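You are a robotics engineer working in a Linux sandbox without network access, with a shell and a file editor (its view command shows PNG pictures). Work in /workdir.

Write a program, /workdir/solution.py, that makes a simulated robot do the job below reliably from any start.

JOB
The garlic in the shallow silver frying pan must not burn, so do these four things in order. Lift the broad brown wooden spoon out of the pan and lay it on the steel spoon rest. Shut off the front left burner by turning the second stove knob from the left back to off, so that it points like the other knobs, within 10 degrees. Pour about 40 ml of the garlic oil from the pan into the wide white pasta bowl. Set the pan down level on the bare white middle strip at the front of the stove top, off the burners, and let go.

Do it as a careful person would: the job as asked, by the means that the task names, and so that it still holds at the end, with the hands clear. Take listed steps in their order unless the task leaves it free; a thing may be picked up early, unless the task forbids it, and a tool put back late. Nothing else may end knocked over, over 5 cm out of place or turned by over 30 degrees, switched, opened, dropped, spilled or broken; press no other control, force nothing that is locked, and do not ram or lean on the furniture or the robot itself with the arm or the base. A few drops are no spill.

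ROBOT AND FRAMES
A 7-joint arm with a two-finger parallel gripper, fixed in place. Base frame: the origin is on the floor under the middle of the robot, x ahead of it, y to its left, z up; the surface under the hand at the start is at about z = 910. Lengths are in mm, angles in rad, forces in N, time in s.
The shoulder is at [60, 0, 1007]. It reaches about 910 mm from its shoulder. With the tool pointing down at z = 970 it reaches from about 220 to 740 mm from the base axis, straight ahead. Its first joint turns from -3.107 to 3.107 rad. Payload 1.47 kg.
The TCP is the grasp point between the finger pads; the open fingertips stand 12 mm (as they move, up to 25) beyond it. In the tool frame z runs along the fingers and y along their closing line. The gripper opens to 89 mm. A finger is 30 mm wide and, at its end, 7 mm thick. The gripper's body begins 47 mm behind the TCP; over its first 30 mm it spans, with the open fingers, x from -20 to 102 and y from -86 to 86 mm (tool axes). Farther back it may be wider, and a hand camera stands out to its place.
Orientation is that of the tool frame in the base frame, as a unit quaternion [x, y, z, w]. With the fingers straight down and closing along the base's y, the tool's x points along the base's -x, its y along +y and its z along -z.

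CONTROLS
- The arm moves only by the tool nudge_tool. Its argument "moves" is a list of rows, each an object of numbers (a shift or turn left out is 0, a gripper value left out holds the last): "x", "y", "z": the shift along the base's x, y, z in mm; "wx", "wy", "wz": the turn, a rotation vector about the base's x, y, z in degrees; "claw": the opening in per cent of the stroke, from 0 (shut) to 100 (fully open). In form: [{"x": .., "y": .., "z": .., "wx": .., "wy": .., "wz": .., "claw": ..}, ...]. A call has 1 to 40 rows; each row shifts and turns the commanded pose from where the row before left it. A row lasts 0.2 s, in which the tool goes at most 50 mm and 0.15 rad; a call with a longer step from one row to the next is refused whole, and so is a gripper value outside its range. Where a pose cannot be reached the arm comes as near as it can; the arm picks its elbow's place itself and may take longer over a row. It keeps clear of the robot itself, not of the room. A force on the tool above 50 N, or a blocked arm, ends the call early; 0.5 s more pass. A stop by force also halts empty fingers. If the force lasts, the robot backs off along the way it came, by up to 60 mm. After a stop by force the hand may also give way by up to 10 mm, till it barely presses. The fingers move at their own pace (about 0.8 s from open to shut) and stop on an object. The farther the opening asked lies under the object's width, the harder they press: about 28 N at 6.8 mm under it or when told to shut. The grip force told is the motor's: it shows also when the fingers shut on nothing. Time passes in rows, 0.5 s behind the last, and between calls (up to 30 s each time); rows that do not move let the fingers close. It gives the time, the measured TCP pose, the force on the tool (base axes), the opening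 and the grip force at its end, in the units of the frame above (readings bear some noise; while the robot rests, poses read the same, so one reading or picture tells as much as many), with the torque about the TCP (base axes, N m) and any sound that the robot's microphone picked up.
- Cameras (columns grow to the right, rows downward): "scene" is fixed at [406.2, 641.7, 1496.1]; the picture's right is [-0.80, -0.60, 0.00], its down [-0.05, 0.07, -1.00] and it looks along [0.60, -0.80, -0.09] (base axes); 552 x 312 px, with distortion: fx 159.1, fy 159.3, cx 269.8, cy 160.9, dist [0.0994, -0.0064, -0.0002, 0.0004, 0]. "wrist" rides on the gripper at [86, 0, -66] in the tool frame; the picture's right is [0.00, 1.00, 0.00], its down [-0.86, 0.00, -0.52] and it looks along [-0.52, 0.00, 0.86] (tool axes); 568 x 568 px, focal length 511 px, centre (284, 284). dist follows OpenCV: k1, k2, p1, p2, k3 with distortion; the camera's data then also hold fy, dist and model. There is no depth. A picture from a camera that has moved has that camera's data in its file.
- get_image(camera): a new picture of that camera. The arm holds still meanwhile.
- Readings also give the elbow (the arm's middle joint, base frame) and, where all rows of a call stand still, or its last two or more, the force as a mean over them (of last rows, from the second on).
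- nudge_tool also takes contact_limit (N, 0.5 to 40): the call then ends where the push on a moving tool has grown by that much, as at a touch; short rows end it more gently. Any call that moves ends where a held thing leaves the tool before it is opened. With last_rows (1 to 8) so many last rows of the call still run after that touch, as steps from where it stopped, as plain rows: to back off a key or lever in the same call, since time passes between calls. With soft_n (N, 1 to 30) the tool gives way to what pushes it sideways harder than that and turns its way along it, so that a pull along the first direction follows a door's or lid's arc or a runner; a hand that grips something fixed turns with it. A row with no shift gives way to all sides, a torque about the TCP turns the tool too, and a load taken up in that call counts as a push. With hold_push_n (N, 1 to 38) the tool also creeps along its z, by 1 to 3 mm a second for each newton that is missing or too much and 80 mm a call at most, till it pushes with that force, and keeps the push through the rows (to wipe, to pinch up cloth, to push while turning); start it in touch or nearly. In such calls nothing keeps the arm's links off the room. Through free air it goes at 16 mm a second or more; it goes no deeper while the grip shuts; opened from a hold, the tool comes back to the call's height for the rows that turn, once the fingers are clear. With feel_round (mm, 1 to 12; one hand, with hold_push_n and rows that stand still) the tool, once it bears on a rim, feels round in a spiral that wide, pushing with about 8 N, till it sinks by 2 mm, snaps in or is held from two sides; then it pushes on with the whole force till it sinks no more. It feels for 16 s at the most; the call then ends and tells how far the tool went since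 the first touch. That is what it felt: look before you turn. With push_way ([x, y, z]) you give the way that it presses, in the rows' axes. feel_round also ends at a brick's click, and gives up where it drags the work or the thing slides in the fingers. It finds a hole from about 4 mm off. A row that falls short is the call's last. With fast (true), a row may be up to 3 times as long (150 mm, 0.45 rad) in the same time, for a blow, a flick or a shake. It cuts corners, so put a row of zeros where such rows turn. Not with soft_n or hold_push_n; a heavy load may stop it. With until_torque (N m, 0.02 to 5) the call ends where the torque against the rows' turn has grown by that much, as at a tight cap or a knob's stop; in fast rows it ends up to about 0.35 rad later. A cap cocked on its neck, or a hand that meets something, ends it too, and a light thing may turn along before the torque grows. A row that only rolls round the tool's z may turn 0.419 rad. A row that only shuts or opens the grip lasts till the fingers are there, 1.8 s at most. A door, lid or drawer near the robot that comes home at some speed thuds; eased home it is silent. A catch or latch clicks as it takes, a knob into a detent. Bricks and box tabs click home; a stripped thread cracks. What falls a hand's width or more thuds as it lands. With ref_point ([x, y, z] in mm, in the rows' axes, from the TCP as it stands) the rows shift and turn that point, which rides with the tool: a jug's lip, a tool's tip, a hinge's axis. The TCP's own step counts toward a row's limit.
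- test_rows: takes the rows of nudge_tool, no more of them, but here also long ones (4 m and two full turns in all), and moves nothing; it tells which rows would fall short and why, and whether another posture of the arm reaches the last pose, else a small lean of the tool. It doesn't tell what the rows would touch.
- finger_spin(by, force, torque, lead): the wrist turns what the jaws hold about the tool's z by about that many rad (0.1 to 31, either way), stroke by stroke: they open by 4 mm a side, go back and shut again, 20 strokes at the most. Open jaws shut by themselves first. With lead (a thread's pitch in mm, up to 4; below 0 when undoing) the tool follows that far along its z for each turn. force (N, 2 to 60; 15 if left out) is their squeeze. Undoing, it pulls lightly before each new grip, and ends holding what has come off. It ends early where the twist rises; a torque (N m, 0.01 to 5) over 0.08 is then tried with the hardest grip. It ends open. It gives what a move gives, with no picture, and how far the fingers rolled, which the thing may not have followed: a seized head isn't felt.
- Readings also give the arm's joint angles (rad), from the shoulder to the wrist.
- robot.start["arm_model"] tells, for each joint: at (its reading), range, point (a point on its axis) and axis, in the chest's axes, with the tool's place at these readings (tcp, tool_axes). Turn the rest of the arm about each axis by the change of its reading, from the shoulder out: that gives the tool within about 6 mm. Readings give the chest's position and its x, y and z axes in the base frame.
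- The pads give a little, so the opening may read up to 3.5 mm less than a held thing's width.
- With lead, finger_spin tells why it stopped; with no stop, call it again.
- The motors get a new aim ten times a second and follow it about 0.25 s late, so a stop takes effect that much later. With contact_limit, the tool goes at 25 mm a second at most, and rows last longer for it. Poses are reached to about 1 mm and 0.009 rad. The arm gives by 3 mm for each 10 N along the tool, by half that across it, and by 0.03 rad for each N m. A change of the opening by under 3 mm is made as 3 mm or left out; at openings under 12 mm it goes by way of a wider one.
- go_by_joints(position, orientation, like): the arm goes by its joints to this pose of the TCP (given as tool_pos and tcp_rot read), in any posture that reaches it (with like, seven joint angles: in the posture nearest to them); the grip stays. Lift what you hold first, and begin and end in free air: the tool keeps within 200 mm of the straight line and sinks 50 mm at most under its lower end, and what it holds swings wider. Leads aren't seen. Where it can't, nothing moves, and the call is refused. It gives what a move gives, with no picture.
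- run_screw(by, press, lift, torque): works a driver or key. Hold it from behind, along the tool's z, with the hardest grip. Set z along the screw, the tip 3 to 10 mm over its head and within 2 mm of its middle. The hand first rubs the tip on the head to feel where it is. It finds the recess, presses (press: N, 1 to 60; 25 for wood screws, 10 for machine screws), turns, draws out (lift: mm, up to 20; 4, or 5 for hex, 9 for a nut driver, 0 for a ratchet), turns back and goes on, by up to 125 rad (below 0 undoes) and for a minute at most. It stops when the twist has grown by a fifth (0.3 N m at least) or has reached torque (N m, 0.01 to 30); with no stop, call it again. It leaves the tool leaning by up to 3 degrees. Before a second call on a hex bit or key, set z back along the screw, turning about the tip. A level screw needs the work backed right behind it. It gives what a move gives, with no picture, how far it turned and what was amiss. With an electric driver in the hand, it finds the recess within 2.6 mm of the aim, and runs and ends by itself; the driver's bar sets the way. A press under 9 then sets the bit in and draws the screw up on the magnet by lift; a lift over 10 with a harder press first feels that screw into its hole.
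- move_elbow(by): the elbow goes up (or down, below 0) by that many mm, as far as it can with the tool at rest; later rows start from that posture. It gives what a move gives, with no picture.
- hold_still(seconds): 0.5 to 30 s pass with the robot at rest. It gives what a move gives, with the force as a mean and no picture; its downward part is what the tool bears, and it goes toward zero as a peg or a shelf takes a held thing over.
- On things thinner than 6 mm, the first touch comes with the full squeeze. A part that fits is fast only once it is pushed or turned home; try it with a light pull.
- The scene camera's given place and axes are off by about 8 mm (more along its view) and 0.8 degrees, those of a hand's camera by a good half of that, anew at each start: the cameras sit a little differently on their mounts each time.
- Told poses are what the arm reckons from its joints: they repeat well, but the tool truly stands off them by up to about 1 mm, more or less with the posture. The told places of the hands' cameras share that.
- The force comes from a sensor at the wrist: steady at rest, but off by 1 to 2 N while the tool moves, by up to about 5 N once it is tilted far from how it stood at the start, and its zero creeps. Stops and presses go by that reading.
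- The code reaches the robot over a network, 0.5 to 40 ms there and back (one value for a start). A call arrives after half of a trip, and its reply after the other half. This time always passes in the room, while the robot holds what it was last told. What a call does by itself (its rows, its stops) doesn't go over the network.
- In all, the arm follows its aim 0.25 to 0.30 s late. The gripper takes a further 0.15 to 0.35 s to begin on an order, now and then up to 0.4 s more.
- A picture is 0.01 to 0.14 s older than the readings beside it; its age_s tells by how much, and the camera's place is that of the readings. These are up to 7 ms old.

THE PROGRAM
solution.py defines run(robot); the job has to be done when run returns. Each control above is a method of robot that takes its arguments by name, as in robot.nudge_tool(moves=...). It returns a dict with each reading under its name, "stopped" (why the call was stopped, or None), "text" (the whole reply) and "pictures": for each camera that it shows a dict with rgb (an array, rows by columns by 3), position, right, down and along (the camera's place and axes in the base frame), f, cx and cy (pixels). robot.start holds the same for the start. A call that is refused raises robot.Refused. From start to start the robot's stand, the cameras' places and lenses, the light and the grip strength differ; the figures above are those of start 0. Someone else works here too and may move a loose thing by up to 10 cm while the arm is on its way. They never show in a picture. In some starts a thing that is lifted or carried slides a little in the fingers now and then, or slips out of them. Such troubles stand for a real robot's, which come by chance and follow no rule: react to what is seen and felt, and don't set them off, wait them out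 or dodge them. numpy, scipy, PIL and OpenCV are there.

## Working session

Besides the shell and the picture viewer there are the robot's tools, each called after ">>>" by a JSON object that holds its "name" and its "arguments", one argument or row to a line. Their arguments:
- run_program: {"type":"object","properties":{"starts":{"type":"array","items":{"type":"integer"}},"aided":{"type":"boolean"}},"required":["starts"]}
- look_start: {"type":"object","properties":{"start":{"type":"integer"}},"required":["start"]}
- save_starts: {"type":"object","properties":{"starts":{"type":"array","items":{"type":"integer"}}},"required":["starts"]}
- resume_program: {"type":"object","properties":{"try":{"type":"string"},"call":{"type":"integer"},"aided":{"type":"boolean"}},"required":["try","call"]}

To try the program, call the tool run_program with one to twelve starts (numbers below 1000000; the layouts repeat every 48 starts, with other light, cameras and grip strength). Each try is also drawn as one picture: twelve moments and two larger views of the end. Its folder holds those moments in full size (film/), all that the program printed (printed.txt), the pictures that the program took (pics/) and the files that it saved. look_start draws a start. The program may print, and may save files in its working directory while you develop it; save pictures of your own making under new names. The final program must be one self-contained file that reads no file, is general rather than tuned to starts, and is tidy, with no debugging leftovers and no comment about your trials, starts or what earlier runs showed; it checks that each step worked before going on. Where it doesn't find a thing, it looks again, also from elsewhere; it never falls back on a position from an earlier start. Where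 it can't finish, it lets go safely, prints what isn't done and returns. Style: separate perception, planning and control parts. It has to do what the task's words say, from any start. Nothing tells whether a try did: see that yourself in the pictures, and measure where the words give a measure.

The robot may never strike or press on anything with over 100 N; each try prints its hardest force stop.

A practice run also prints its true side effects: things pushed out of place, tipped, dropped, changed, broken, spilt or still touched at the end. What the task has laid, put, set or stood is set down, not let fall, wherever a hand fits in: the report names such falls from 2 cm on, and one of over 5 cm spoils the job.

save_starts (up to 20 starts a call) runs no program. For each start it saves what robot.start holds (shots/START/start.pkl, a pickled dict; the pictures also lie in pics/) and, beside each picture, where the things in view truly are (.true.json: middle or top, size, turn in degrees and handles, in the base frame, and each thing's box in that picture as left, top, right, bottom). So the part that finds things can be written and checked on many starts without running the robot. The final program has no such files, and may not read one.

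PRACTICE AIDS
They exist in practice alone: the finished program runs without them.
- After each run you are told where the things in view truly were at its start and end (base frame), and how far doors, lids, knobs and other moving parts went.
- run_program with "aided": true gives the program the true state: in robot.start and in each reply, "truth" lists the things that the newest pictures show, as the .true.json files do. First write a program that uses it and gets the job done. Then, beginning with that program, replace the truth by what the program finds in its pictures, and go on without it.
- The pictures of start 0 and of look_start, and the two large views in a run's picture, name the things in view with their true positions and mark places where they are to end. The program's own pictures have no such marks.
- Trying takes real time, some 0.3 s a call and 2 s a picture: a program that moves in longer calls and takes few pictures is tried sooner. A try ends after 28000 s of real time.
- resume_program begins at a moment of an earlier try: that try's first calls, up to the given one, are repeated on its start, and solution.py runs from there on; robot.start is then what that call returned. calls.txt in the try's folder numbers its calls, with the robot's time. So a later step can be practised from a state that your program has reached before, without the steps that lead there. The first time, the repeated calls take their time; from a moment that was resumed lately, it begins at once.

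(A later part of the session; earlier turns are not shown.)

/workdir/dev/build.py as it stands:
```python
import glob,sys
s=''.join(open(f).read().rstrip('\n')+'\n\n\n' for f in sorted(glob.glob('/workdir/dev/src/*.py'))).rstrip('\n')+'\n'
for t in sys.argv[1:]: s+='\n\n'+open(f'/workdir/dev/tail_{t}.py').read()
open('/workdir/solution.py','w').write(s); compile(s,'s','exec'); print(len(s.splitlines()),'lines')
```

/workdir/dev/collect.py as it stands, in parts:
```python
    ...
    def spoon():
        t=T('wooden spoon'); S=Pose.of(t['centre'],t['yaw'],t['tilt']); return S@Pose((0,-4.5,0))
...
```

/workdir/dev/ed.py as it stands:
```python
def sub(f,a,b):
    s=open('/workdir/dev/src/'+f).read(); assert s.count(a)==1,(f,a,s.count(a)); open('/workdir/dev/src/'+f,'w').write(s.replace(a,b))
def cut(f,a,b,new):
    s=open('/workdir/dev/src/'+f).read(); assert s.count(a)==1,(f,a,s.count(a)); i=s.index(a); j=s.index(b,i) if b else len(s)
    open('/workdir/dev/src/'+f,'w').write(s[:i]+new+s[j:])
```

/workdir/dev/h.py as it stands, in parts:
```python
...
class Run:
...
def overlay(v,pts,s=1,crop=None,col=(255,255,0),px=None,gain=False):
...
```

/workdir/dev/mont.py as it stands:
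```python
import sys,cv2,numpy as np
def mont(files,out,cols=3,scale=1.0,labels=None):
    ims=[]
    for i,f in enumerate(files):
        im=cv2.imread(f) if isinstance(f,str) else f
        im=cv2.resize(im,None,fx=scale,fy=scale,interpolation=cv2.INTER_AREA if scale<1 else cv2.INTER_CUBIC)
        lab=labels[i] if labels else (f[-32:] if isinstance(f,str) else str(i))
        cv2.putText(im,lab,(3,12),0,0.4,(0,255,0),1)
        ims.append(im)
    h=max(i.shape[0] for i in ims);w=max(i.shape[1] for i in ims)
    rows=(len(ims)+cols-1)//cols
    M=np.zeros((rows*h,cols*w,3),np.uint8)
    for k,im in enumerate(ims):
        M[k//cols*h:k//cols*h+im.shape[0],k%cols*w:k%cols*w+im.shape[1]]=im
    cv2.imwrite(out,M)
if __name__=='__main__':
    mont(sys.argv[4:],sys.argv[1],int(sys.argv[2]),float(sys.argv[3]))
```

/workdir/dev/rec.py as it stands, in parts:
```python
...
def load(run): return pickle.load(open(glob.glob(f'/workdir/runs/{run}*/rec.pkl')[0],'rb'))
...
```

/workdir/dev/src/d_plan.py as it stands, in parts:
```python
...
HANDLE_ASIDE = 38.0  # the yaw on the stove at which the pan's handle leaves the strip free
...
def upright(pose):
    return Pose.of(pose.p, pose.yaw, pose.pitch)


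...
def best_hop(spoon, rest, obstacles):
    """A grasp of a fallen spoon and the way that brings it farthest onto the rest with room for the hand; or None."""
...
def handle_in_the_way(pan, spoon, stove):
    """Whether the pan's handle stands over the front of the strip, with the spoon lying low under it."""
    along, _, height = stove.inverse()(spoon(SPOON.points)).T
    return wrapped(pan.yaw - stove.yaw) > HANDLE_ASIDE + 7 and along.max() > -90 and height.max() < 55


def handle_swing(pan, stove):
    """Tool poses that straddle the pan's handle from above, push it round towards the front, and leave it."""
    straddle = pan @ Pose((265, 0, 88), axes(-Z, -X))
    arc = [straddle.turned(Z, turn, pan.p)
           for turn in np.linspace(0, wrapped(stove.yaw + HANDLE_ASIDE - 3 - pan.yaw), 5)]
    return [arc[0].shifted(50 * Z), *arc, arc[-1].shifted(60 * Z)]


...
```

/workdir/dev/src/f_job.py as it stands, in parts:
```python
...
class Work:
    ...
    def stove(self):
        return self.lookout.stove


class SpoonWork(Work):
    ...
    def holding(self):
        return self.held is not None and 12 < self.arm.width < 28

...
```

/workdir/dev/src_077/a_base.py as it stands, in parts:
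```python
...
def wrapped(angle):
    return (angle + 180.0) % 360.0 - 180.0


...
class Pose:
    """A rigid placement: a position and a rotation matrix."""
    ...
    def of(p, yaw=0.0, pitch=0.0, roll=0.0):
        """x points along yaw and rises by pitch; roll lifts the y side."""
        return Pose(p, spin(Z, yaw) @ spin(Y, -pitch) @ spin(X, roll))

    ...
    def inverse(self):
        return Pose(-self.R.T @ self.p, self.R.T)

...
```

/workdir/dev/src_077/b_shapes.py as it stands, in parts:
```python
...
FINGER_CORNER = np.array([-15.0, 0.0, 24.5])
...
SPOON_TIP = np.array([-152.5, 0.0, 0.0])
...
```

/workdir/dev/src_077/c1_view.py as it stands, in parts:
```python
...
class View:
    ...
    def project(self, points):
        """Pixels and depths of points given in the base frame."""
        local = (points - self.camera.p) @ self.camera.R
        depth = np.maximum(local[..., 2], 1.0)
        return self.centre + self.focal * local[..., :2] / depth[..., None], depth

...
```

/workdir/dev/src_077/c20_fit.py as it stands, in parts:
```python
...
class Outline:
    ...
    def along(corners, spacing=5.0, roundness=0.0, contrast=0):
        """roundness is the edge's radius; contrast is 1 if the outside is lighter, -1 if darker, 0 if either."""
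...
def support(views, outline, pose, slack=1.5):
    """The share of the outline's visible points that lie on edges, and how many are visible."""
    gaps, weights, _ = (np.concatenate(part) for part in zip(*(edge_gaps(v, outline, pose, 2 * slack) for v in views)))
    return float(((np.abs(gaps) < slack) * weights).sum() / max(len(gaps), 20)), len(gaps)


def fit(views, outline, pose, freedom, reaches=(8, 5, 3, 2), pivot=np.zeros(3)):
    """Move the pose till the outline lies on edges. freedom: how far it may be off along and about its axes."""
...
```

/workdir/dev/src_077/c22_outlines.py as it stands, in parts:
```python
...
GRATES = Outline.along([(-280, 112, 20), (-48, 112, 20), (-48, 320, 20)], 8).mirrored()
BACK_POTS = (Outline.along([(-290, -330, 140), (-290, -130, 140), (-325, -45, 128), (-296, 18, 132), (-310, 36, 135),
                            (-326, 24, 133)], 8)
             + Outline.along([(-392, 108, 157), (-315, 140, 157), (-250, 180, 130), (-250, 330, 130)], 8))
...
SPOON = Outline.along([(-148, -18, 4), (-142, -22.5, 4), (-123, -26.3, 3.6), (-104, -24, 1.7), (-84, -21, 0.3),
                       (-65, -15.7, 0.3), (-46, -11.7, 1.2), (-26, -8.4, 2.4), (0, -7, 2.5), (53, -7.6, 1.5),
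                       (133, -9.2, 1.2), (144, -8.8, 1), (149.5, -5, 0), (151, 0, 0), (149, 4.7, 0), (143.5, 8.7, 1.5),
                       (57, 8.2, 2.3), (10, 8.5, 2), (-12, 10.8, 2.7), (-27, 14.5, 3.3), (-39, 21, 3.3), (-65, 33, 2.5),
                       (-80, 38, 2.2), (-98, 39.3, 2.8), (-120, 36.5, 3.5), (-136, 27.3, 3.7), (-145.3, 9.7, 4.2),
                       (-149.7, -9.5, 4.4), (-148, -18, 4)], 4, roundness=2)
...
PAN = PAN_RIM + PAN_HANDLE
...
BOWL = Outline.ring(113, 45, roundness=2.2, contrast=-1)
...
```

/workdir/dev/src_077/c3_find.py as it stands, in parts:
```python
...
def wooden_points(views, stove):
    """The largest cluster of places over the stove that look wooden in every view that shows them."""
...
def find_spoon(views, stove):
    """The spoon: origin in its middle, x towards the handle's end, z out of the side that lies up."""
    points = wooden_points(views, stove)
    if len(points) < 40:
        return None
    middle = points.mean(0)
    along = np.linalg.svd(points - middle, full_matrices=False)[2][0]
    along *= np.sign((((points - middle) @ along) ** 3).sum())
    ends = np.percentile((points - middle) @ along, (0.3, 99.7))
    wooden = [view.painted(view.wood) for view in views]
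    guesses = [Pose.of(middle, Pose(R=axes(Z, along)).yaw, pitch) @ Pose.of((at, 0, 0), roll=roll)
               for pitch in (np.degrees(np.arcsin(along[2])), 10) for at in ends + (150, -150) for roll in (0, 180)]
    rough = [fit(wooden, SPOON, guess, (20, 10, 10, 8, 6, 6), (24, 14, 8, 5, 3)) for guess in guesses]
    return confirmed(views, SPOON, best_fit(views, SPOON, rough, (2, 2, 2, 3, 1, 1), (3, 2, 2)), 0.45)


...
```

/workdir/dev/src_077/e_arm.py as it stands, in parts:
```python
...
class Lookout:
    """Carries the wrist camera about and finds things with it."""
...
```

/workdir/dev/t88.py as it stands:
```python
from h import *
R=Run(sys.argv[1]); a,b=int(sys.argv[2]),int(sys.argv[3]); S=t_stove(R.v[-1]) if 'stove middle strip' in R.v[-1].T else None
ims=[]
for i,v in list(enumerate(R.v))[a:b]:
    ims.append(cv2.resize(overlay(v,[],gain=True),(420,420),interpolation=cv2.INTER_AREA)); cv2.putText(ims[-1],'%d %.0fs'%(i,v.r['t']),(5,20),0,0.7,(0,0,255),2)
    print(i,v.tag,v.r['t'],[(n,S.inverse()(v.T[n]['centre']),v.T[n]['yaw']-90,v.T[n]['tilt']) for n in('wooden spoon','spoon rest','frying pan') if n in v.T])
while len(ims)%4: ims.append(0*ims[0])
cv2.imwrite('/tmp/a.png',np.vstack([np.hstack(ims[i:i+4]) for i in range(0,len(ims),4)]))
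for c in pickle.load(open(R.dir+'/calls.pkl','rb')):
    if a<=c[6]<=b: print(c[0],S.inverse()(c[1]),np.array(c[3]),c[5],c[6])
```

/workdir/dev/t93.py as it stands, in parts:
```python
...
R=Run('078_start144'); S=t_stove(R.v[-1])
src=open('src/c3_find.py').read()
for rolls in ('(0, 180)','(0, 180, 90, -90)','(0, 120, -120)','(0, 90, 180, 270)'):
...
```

```bash
cd /workdir/dev; python3 - <<'E'
from ed import *
sub('c3_find.py','''               for pitch in (np.degrees(np.arcsin(along[2])), 10) for at in ends + (150, -150) for roll in (0, 180)]''','''               for pitch in (np.degrees(np.arcsin(along[2])), 10) for at in ends + (150, -150)
               for roll in range(0, 360, 90)]''')
sub('f_job.py','12 < self.arm.width < 28','5 < self.arm.width < 28')
E
grep -h "fingers missed" -r ../runs/0[4-7]*/printed.txt | sort | uniq -c; python3 - <<'E'
import pickle,glob
for d in ('077_start146',):
    print([round(c[5],1) for c in pickle.load(open('/workdir/runs/'+d+'/calls.pkl','rb')) if c[5]<15])
E
grep -n "" ../runs/078_start144/calls.txt | sed -n 20,30p; python3 build.py log
```

```text
      7 Trouble: the fingers missed the spoon
[0.0, 0.0, 9.6, 9.6, 0.0]
20:20 26.7 s nudge_tool
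21:21 28.1 s nudge_tool
22:22 29.9 s nudge_tool
23:23 31.5 s nudge_tool
24:24 32.7 s nudge_tool
25:25 34.6 s nudge_tool
26:26 34.7 s get_image
27:27 36.8 s nudge_tool
28:28 38.0 s nudge_tool
29:29 39.4 s nudge_tool
30:30 41.1 s nudge_tool
1589 lines
```

```bash
cd /workdir/dev; cat tail_cont.py; echo ----; cat tail_cont2.py; sed -n 30,36p ../runs/078_start144/calls.txt; python3 - <<'E'
import pickle
r=pickle.load(open('/workdir/runs/078_start144/rec.pkl','rb')); print(r[-1]['seat'])
E
head -3 ../runs/078_start144/log.txt
```

```text
def _survey(s):
    s.seat=Pose([4.8014479431306425, 1.2771481769096837, 3.9087140887546354],[[0.9999709537330035, 0.007564257667461454, -0.0009347172020926834], [-0.007572564154093572, 0.9999287483200642, -0.009227922583229973], [0.0008648482177668314, 0.009234732752505576, 0.9999569849491278]]); s.stove=Pose.of((331.5,-357.3,914),90)
Lookout.survey=_survey
_lay=SpoonWork.lay_on_rest
def _first(s):
    SpoonWork._n=getattr(SpoonWork,'_n',0)+1
    if SpoonWork._n==1: raise Trouble('slipped')
    return _lay(s)
SpoonWork.lay_on_rest=_first
----
def run(robot):
    arm=Arm(robot); lookout=Lookout(robot,arm); lookout.survey(); spoon=SpoonWork(arm,lookout)
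    persist(spoon,spoon.lay_on_rest,2); print(arm.time)
30 41.1 s nudge_tool
31 42.0 s nudge_tool
32 43.4 s nudge_tool
33 45.1 s go_by_joints
34 45.2 s get_image
35 47.4 s nudge_tool
36 47.4 s get_image
(array([-3.33155969, -2.60953539,  5.14136731]), array([[ 0.99987272,  0.00217139,  0.01580615],
       [-0.00223351,  0.99998985,  0.00391312],
       [-0.0157975 , -0.00394792,  0.99986742]]))
0.0 brightest_bearing -87.0 []
5.0 #1 find_stove STOVE 0.45/0.22 243 OK [ 285.1 -301.3  914. ] 89.9 0.0 0.0 w 88.8 fz 0.0
16.0 #6 refine_stove STOVE 0.60/0.38 836 OK [ 279.5 -306.4  914. ] 89.7 0.0 0.0 w 88.8 fz 0.5
```

```bash
cd /workdir/dev; cat > tail_cont3.py <<'E'
def _survey(s):
    s.seat=Pose([-3.33155969, -2.60953539,  5.14136731],[[ 0.99987272,  0.00217139,  0.01580615],[-0.00223351,  0.99998985,  0.00391312],[-0.0157975 , -0.00394792,  0.99986742]]); s.stove=Pose.of((279.5,-306.4,914),89.7)
Lookout.survey=_survey
E
python3 build.py cont3 log
```

```text
1594 lines
```

>>> {"name": "resume_program", "arguments": {
  "try": "078_start144",
  "call": 32,
  "aided": true
}}

```text
start 144: the program ran to its end; ended at 105 s after 45 calls; force stops 0; side effects: wooden spoon was dropped, not set down; wooden spoon was let fall 10 cm into its place; picture: runs/079_start144/film.png
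truly, at the start (base frame, mm): wooden spoon middle [369.0, -452.0, 985.0], turned 147.0 degrees; spoon rest middle [252.0, -711.0, 930.0], turned -91.0 degrees; front left burner knob middle [485.0, -303.0, 838.0], turned to 90.0 degrees (shut 0.0, open 165.0); frying pan middle [408.0, -429.0, 978.0], turned 152.0 degrees; pasta bowl middle [62.0, -469.0, 956.0], turned 180.0 degrees; stove middle strip top [281.0, -435.0, 914.0], turned 180.0 degrees; burner grate middle [62.0, -472.0, 922.0], turned 180.0 degrees; stock pot lid middle [62.0, -699.0, 1094.0], turned -90.0 degrees; front right burner knob middle [81.0, -303.0, 838.0], turned to 0.0 degrees (shut 0.0, open 165.0); stock pot middle [62.0, -699.0, 1003.0], turned -90.0 degrees; burner grate middle [62.0, -696.0, 922.0], turned 0.0 degrees
truly, at the end (base frame, mm): wooden spoon middle [267.0, -415.0, 936.0], turned 132.0 degrees; spoon rest middle [252.0, -711.0, 930.0], turned -91.0 degrees; front left burner knob middle [485.0, -303.0, 838.0], turned to -0.0 degrees (shut 0.0, open 165.0); frying pan middle [408.0, -429.0, 978.0], turned 152.0 degrees; pasta bowl middle [62.0, -469.0, 956.0], turned 180.0 degrees; stove middle strip top [281.0, -435.0, 914.0], turned 180.0 degrees; burner grate middle [62.0, -472.0, 922.0], turned 180.0 degrees; stock pot lid middle [62.0, -699.0, 1094.0], turned -90.0 degrees; oven knob middle [283.0, -303.0, 838.0], turned to 0.0 degrees (shut 0.0, open 265.0); burner grate middle [500.0, -473.0, 922.0], turned -180.0 degrees
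truly, parts that move: front left burner knob turns from 0 (shut) to 165 (open) degrees: 90 at the start, -0 to 90 on the way, -0 at the end; front right burner knob turns from 0 (shut) to 165 (open) degrees: 0 at the start, 0 to 0 on the way, 0 at the end; oven knob turns from 0 (shut) to 265 (open) degrees: 0 at the start, 0 to 0 on the way, 0 at the end; back left burner knob turns from 0 (shut) to 165 (open) degrees: 0 at the start, 0 to 0 on the way, 0 at the end; oven door turns from 0 (shut) to 88 (open) degrees: -0 at the start, -0 to -0 on the way, -0 at the end
Trouble: the spoon lies where the hand has no room
Trouble: the spoon lies where the hand has no room
Trouble: the spoon lies where the hand has no room
Done: the knob points -2 degrees from off
Trouble: the spoon lies where the hand has no room
Trouble: the spoon lies where the hand has no room
Not done: laying the spoon on its rest
Not done: pouring the oil
Not done: setting the pan on the strip
```

```bash
cd /workdir/dev; cut -c1-200 ../runs/079_start144/log.txt | sed -n 1,10p; cat > t92.py <<'E'
from h import *
S=Pose.of((331,-357,914),90); bowl=Pose(S([-163,219,20])); rest=S@Pose.of((-282,27,0),-0.7)
sp=S@Pose.of((-104.5,15.3,27.9),42.3,-5.8,67)
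pan=S@Pose.of((-171,-217,20),62); print(handle_in_the_way(pan,sp,S), S.inverse()(sp(SPOON.points)).max(0))
pan=S@Pose.of((-171,-217,20),38); obs=np.vstack([pan(PAN.points),bowl(BOWL.points),S((GRATES+BACK_POTS).points)])
hop=best_hop(sp,rest,obs); print(hop and (upright(sp).inverse()@hop[0])(FINGER_CORNER))
E
python3 t92.py
```

```text
49.8 #2 find_spoon SPOON 0.67/0.45 438 OK [ 263.5 -410.2  942.8] 131.9 -5.9 70.2 w 88.8 fz 0.6
49.8 #2 find_rest REST 0.68/0.35 318 OK [ 251.6 -590.   914. ] 88.8 0.0 0.0 w 88.8 fz 0.6
49.8 #2 find_pan PAN_RIM 0.76/0.33 202 OK [ 495.2 -478.2  933. ] 151.4 0.0 0.0 w 88.8 fz 0.6
49.8 #2 find_bowl BOWL 0.89/0.30 180 OK [  59.7 -468.8  934. ] 0.0 0.0 0.0 w 88.8 fz 0.6
57.3 #5 find_spoon SPOON 0.73/0.45 441 OK [ 265.3 -411.   941.9] 132.3 -5.7 67.3 w 88.8 fz 0.4
57.3 #5 find_rest REST 0.67/0.35 318 OK [ 251.7 -589.5  914. ] 88.8 0.0 0.0 w 88.8 fz 0.4
57.3 #5 find_pan PAN_RIM 0.72/0.33 203 OK [ 497.4 -478.8  932.9] 151.6 0.0 0.0 w 88.8 fz 0.4
57.3 #5 find_bowl BOWL 0.88/0.30 182 OK [  59.8 -468.6  934. ] 0.0 0.0 0.0 w 88.8 fz 0.4
64.7 #8 find_spoon SPOON 0.70/0.45 443 OK [ 265.9 -411.8  942.5] 132.3 -5.8 67.6 w 88.8 fz 0.2
64.7 #8 find_rest REST 0.70/0.35 318 OK [ 251.7 -589.1  914. ] 88.7 0.0 0.0 w 88.8 fz 0.2
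False [  6.5 116.5  74.9]
[ 35.  -0. -16.]
```

```bash
cd /workdir/dev; python3 - <<'E'
from ed import *
cut('d_plan.py','''    along, _, height = stove.inverse()(spoon(SPOON.points)).T''','\n\n\ndef handle_swing','''    along, _, height = stove.inverse()(spoon(-SPOON_TIP))
    return wrapped(pan.yaw - stove.yaw) > HANDLE_ASIDE + 7 and along > -90 and height < 55''')
sub('d_plan.py',"with the spoon lying low under it.","with the spoon's end lying low under it.")
E
python3 t78.py | cut -c1-60 | grep -v along | paste -sd' ' | fold -w 200; python3 build.py cont3 log
```

```text
(-124, 48, 5) 35 0     swing     on rest (-119, 66, 68) 6.5 25     on rest (-77.5, 9.1, 5) 43 0     swing     on rest (-77.5, 9.1, 15.7) 43 8     swing     on rest (-97.2, 79.3, 4) 15 0     swing     
on rest (-173.2, 49.5, 69.9) 4 16     on rest (-284.3, 46.2, 35.7) 6 3     on rest (-108.9, 56.8, 4.3) 30 0     swing     on rest (-142, -1.5, 6) 42 0     swing     on rest (-110, -20, 5) 55 0     swi
ng     on rest (-120, 40, 5) 10 0     swing     on rest (-200, 50, 20) 5 -7     swing     on rest (-95, -40, 60) 50 22     none 0 0.14 (-100, -50, 35) 55 -13     swing     on rest (-330, 45, 33) 5 3  
   on rest
1594 lines
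```

>>> {"name": "resume_program", "arguments": {
  "try": "078_start144",
  "call": 32,
  "aided": true
}}

```text
start 144: the program ran to its end; ended at 182 s after 102 calls; force stops 0; side effects: none; picture: runs/080_start144/film.png
truly, at the start (base frame, mm): wooden spoon middle [369.0, -452.0, 985.0], turned 147.0 degrees; spoon rest middle [252.0, -711.0, 930.0], turned -91.0 degrees; front left burner knob middle [485.0, -303.0, 838.0], turned to 90.0 degrees (shut 0.0, open 165.0); frying pan middle [408.0, -429.0, 978.0], turned 152.0 degrees; pasta bowl middle [62.0, -469.0, 956.0], turned 180.0 degrees; stove middle strip top [281.0, -435.0, 914.0], turned 180.0 degrees; burner grate middle [62.0, -472.0, 922.0], turned 180.0 degrees; stock pot lid middle [62.0, -699.0, 1094.0], turned -90.0 degrees; front right burner knob middle [81.0, -303.0, 838.0], turned to 0.0 degrees (shut 0.0, open 165.0); stock pot middle [62.0, -699.0, 1003.0], turned -90.0 degrees; burner grate middle [62.0, -696.0, 922.0], turned 0.0 degrees
truly, at the end (base frame, mm): wooden spoon middle [242.0, -588.0, 951.0], turned 73.0 degrees; spoon rest middle [252.0, -711.0, 930.0], turned -91.0 degrees; front left burner knob middle [485.0, -303.0, 838.0], turned to 0.0 degrees (shut 0.0, open 165.0); frying pan middle [434.0, -395.0, 978.0], turned 127.0 degrees; pasta bowl middle [62.0, -469.0, 956.0], turned 180.0 degrees; stove middle strip top [281.0, -435.0, 914.0], turned 180.0 degrees; burner grate middle [62.0, -472.0, 922.0], turned 180.0 degrees; stock pot lid middle [62.0, -699.0, 1094.0], turned -90.0 degrees; stock pot middle [62.0, -699.0, 1003.0], turned -90.0 degrees; oven knob middle [283.0, -303.0, 838.0], turned to 0.0 degrees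 (shut 0.0, open 265.0); burner grate middle [500.0, -472.0, 922.0], turned 180.0 degrees; burner grate middle [62.0, -696.0, 922.0], turned 0.0 degrees; front right burner knob middle [81.0, -303.0, 838.0], turned to 0.0 degrees (shut 0.0, open 165.0); saucepan middle [425.0, -684.0, 993.0], turned 155.0 degrees; back right burner knob middle [-19.0, -303.0, 838.0], turned to 0.0 degrees (shut 0.0, open 165.0); cast iron griddle middle [552.0, -699.0, 1027.0], turned 30.0 degrees
truly, parts that move: front left burner knob turns from 0 (shut) to 165 (open) degrees: 90 at the start, -0 to 91.9 on the way, 0 at the end; front right burner knob turns from 0 (shut) to 165 (open) degrees: 0 at the start, 0 to 0 on the way, 0 at the end; oven knob turns from 0 (shut) to 265 (open) degrees: 0 at the start, 0 to 0 on the way, 0 at the end; back right burner knob turns from 0 (shut) to 165 (open) degrees: 0 at the start, 0 to 0 on the way, 0 at the end; back left burner knob turns from 0 (shut) to 165 (open) degrees: 0 at the start, 0 to 0 on the way, 0 at the end; oven door turns from 0 (shut) to 88 (open) degrees: -0 at the start, -0 to -0 on the way, -0 at the end
Trouble: the spoon is not where it was laid
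Trouble: the spoon lies where the hand has no room
Trouble: the spoon is not on its rest
Done: the knob points 2 degrees from off
Trouble: the spoon lies where the hand has no room
Trouble: the spoon lies where the hand has no room
Not done: laying the spoon on its rest
Not done: pouring the oil
Not done: setting the pan on the strip
```

```bash
cd /workdir/dev; cut -c1-170 ../runs/080_start144/log.txt | grep -v "find_bowl\|find_rest" | sed -n 1,40p; python3 t88.py 080_start144 2 18 | cut -c1-150 | head -16
```

```text
49.9 #2 find_spoon SPOON 0.71/0.45 441 OK [ 265.  -410.8  941.6] 132.4 -6.0 67.2 w 88.8 fz 0.6
49.9 #2 find_pan PAN_RIM 0.73/0.33 202 OK [ 497.5 -478.3  933.4] 151.7 0.0 0.0 w 88.8 fz 0.6
69.2 STOP stopped in row 4: the force on the tool changed by as much as was aske [-0.4  0.1 -0.4]
77.2 #4 spoon_near SPOON 0.24/0.40 303 NO [ 262.5 -540.3  974.3] 93.6 -17.5 65.5 w 88.3 fz 0.4
83.2 #7 find_spoon SPOON 0.49/0.45 492 OK [ 240.4 -587.9  955.3] 72.0 6.9 96.9 w 88.3 fz 0.1
95.0 #12 find_pan PAN_RIM 0.83/0.33 398 OK [ 492.6 -477.2  933. ] 126.4 0.0 0.0 w 88.3 fz 0.8
104.1 #15 find_spoon SPOON 0.47/0.45 492 OK [ 241.  -585.3  957.2] 71.7 5.5 97.6 w 88.3 fz 0.2
116.0 #20 find_pan PAN_RIM 0.81/0.33 400 OK [ 492.6 -477.3  932.8] 126.4 0.0 0.0 w 88.3 fz 0.3
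125.4 #22 find_knob KNOB 0.85/0.40 64 OK [ 484.2 -311.9  838.1] -0.3 -3.6 90.0 w 88.3 fz -0.5
127.5 #23 knob_still_at KNOB 0.60/0.40 128 OK [ 484.2 -310.4  838.3] -0.3 -2.1 90.0 w 26.9 fz -0.3
136.5 STOP stopped in row 19: the torque grew by the amount asked; the commanded  [ 1.4  0.6 -0.5]
139.4 #24 find_knob KNOB 0.64/0.40 64 OK [ 484.4 -308.5  838.1] -0.3 88.4 90.0 w 31.7 fz -0.7
149.8 #27 find_spoon SPOON 0.46/0.45 492 OK [ 240.  -588.4  956.3] 71.8 6.0 96.1 w 88.3 fz 0.3
161.6 #32 find_pan PAN_RIM 0.80/0.33 398 OK [ 492.5 -477.4  932.8] 126.4 0.0 0.0 w 88.3 fz 0.5
170.7 #35 find_spoon SPOON 0.47/0.45 492 OK [ 239.3 -571.1  969.5] 71.8 7.4 171.7 w 88.3 fz 0.0
182.4 #40 find_pan PAN_RIM 0.78/0.33 396 OK [ 492.5 -477.2  933. ] 126.4 0.0 0.0 w 88.3 fz 0.2
182.4 joints [-1.4 -1.  -1.   1.4 -2.   0.3 -1.1] [0.8 0.8 0.7 2.8 0.7 1.8 2.8]
2 visit<find 49.9 [('wooden spoon', array([-108.,   14.,   22.]), 42.0, 70), ('spoon rest', array([-404.,   29.,   16.]), -181.0, 0), ('frying pan', a
3 visit<look_again 75.3 [('wooden spoon', array([-281.,   39.,   37.]), -17.0, 176), ('spoon rest', array([-404.,   29.,   16.]), -181.0, 0), ('frying
4 visit<look_again 77.2 [('wooden spoon', array([-281.,   39.,   37.]), -17.0, 176), ('spoon rest', array([-404.,   29.,   16.]), -181.0, 0), ('frying
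5 visit<find 78.6 [('wooden spoon', array([-281.,   39.,   37.]), -17.0, 176), ('spoon rest', array([-404.,   29.,   16.]), -181.0, 0), ('frying pan',
6 visit<find 80.8 [('wooden spoon', array([-281.,   39.,   37.]), -17.0, 176), ('spoon rest', array([-404.,   29.,   16.]), -181.0, 0), ('frying pan',
7 visit<find 83.2 [('wooden spoon', array([-281.,   39.,   37.]), -17.0, 176), ('spoon rest', array([-404.,   29.,   16.]), -181.0, 0), ('frying pan',
8 visit<find 86.4 [('wooden spoon', array([-281.,   39.,   37.]), -17.0, 176), ('spoon rest', array([-404.,   29.,   16.]), -181.0, 0), ('frying pan',
9 visit<find 88.3 [('wooden spoon', array([-281.,   39.,   37.]), -17.0, 176), ('spoon rest', array([-404.,   29.,   16.]), -181.0, 0), ('frying pan',
10 visit<find 90.7 [('wooden spoon', array([-281.,   39.,   37.]), -17.0, 176), ('spoon rest', array([-404.,   29.,   16.]), -181.0, 0), ('frying pan'
11 visit<find 92.9 [('wooden spoon', array([-281.,   39.,   37.]), -17.0, 176), ('spoon rest', array([-404.,   29.,   16.]), -181.0, 0), ('frying pan'
12 visit<find 95.0 [('wooden spoon', array([-281.,   39.,   37.]), -17.0, 176), ('spoon rest', array([-404.,   29.,   16.]), -181.0, 0), ('frying pan'
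13 visit<find 99.6 [('wooden spoon', array([-281.,   39.,   37.]), -17.0, 176), ('spoon rest', array([-404.,   29.,   16.]), -181.0, 0), ('frying pan'
14 visit<find 101.8 [('wooden spoon', array([-281.,   39.,   37.]), -17.0, 176), ('spoon rest', array([-404.,   29.,   16.]), -181.0, 0), ('frying pan
15 visit<find 104.1 [('wooden spoon', array([-281.,   39.,   37.]), -17.0, 176), ('spoon rest', array([-404.,   29.,   16.]), -181.0, 0), ('frying pan
16 visit<find 107.5 [('wooden spoon', array([-281.,   39.,   37.]), -17.0, 176), ('spoon rest', array([-404.,   29.,   16.]), -181.0, 0), ('frying pan
17 visit<find 109.3 [('wooden spoon', array([-281.,   39.,   37.]), -17.0, 176), ('spoon rest', array([-404.,   29.,   16.]), -181.0, 0), ('frying pan
```

View /tmp/a.png

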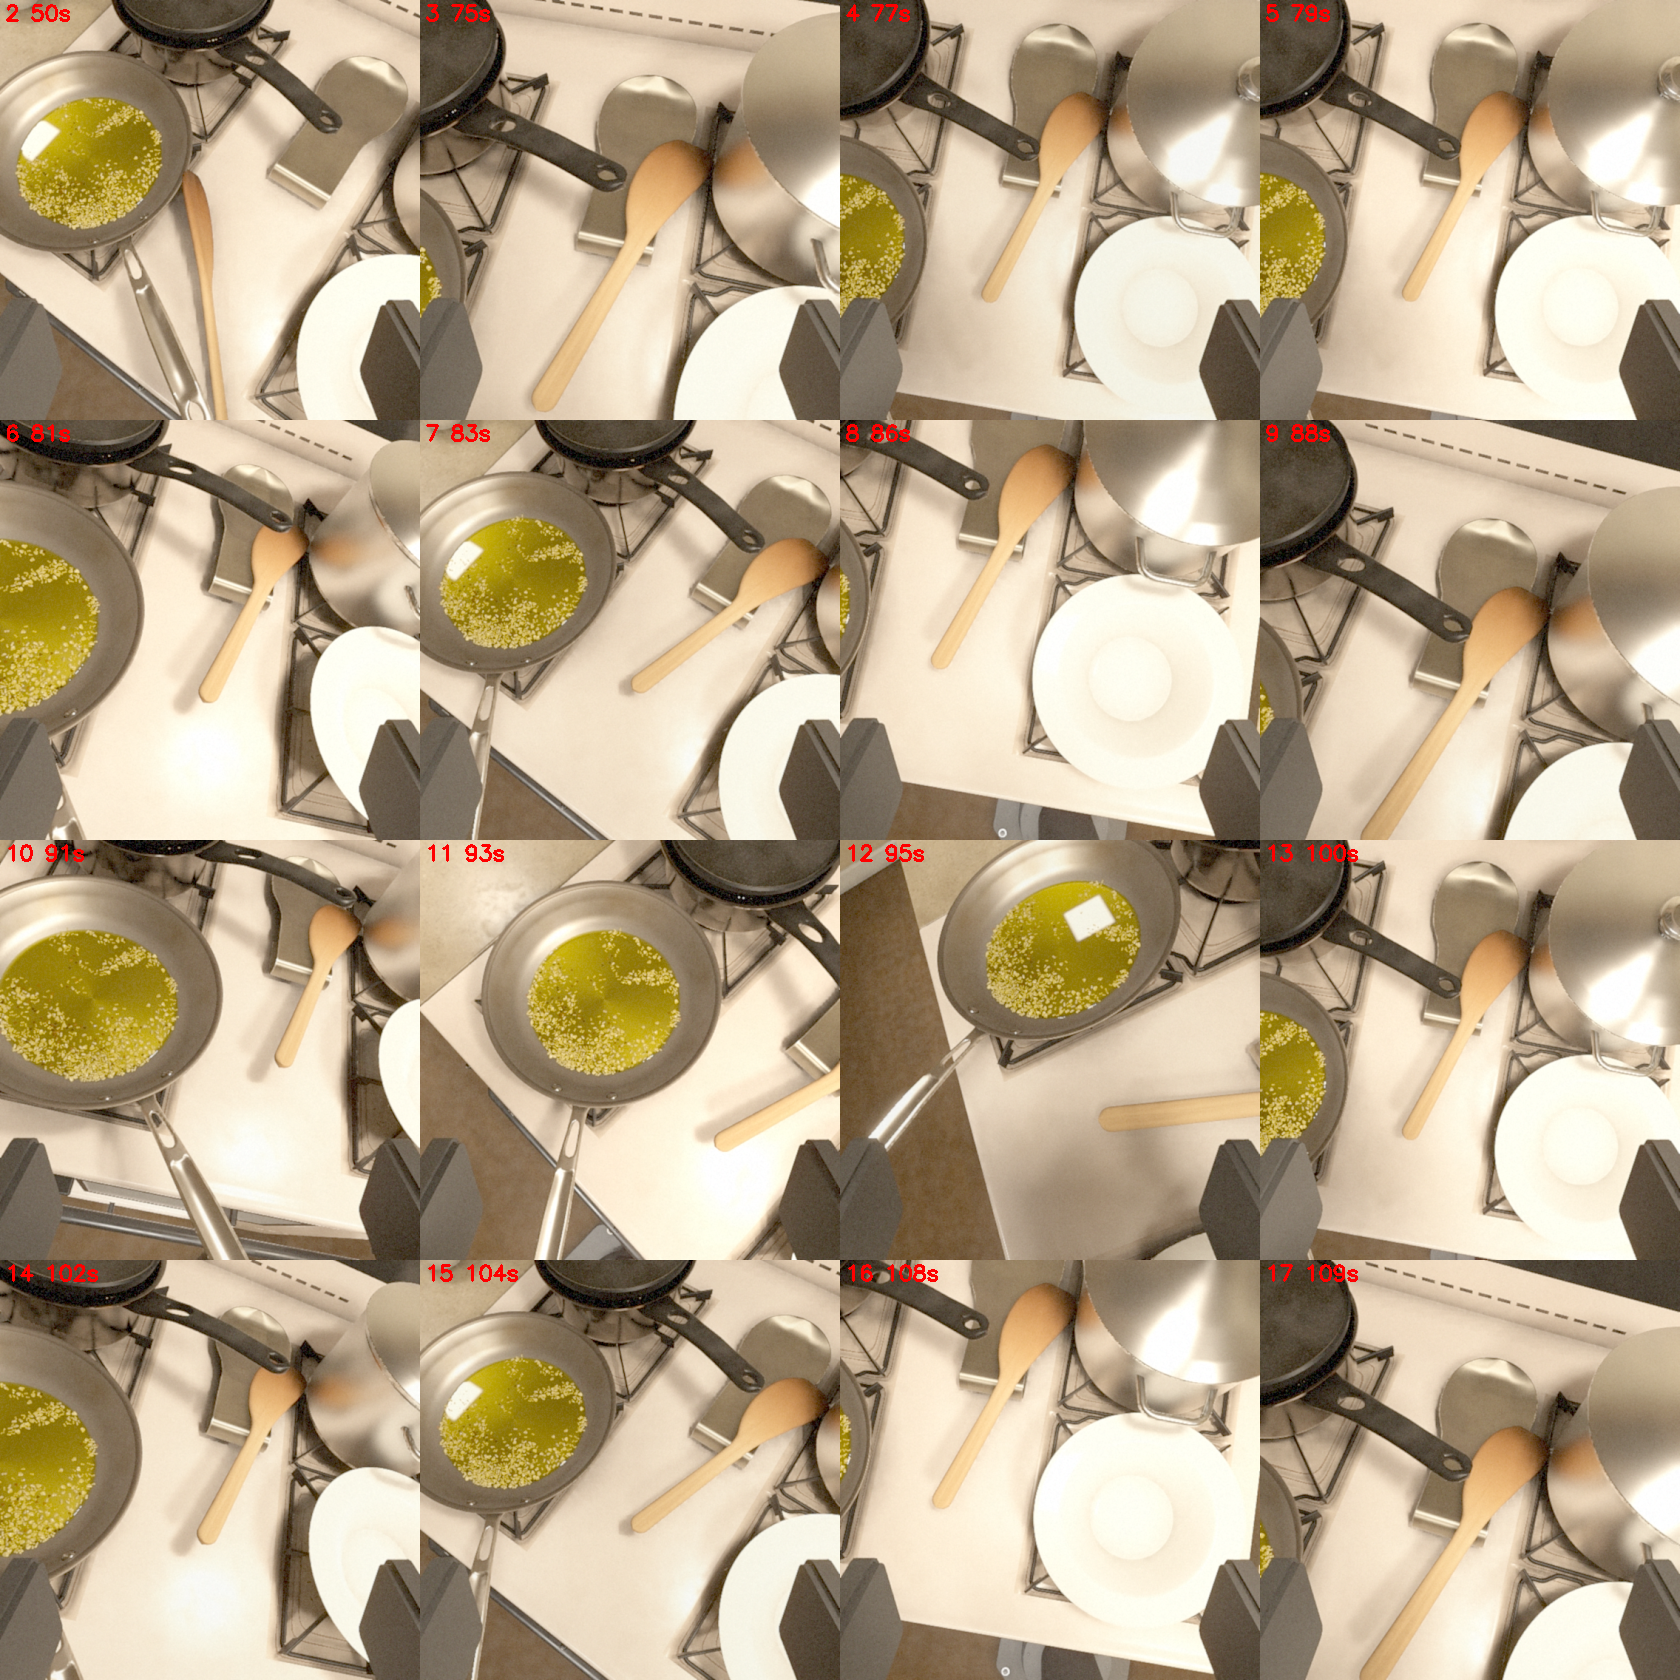

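```bash
cd /workdir/dev; cat > t93.py <<'E'
from h import *
import h
R=Run('080_start144'); S=Pose.of((281,-307,914),90)
V=R.v[5:8]
pts=wooden_points(V,S); L=S.inverse()(pts); print(len(pts),L.min(0),L.max(0))
for roll in (0,180):
  for pitch in (-4,0,4):
    sp=fit(V,SPOON,S@Pose.of((-281,39,37),-17,pitch,roll),(4,4,4,3,3,2),(8,5,3,2,2)); print(roll,S.inverse()(sp.p),sp.yaw-90,sp.pitch,sp.lean,support(V,SPOON,sp))
f=find_spoon(V,S)
cv2.imwrite('/tmp/a.png',np.vstack([np.hstack([overlay(v,[sp(SPOON.points)],px=[(v.project(f(SPOON.points))[0],(255,0,0))]) for v in V]),np.hstack([cv2.cvtColor((v.wood*255).astype(np.uint8),8) for v in V])]))
E
python3 t93.py; sed -n 1,104p src/c1_view.py | grep -n -A14 "def wood"
```

```text
2848 [-426.   -4.    2.] [-138.  134.  146.]
0 [-281.5   44.4   39.2] -16.559505278366544 -0.6182593811982161 0.6584423344333398 (0.5276144742965698, 492)
0 [-280.9   43.8   37.8] -16.31752684306855 2.2610485523624337 2.278170514367255 (0.5639516711235046, 492)
0 [-279.7   44.2   37.5] -16.761042560178197 3.689586607903076 3.691529385134316 (0.5474088191986084, 492)
180 [-279.7   41.2   37.9] -16.96882886356937 -1.8200374954546725 178.178208443486 (0.34051513671875, 492)
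180 [-280.2   42.3   40.2] -18.401917173410254 1.4237924992377493 178.57569313440257 (0.377538800239563, 492)
180 [-279.4   41.5   38.9] -17.92233716638269 3.9225962627846345 176.0629752906568 (0.40442124009132385, 492)
79:    def wood(self):
80-        redness, yellowness, light = self.tint
81-        redness = redness + 0.25 * (self.smooth[..., 0] > 250)  # redder than a clipped pixel can show
82-        margins = yellowness - 0.17 + 0.19 * light, redness - yellowness + 0.27, (light + 1.8) / 3
83-        return np.clip(0.5 + np.minimum.reduce(margins) / 0.16, 0, 1)
84-
85-    @functools.cached_property
86-    def oil(self):
87-        redness, yellowness, _ = self.tint
88-        return np.clip(0.5 + np.minimum(yellowness - 0.4, yellowness - redness - 0.3) / 0.16, 0, 1)
89-
90-    @functools.cached_property
91-    def edges(self):
92-        """Blurred edge directions: two channels that ignore which side is lighter, two that point to it."""
93-        grey = np.log(self.smooth.mean(2) + 30)
```

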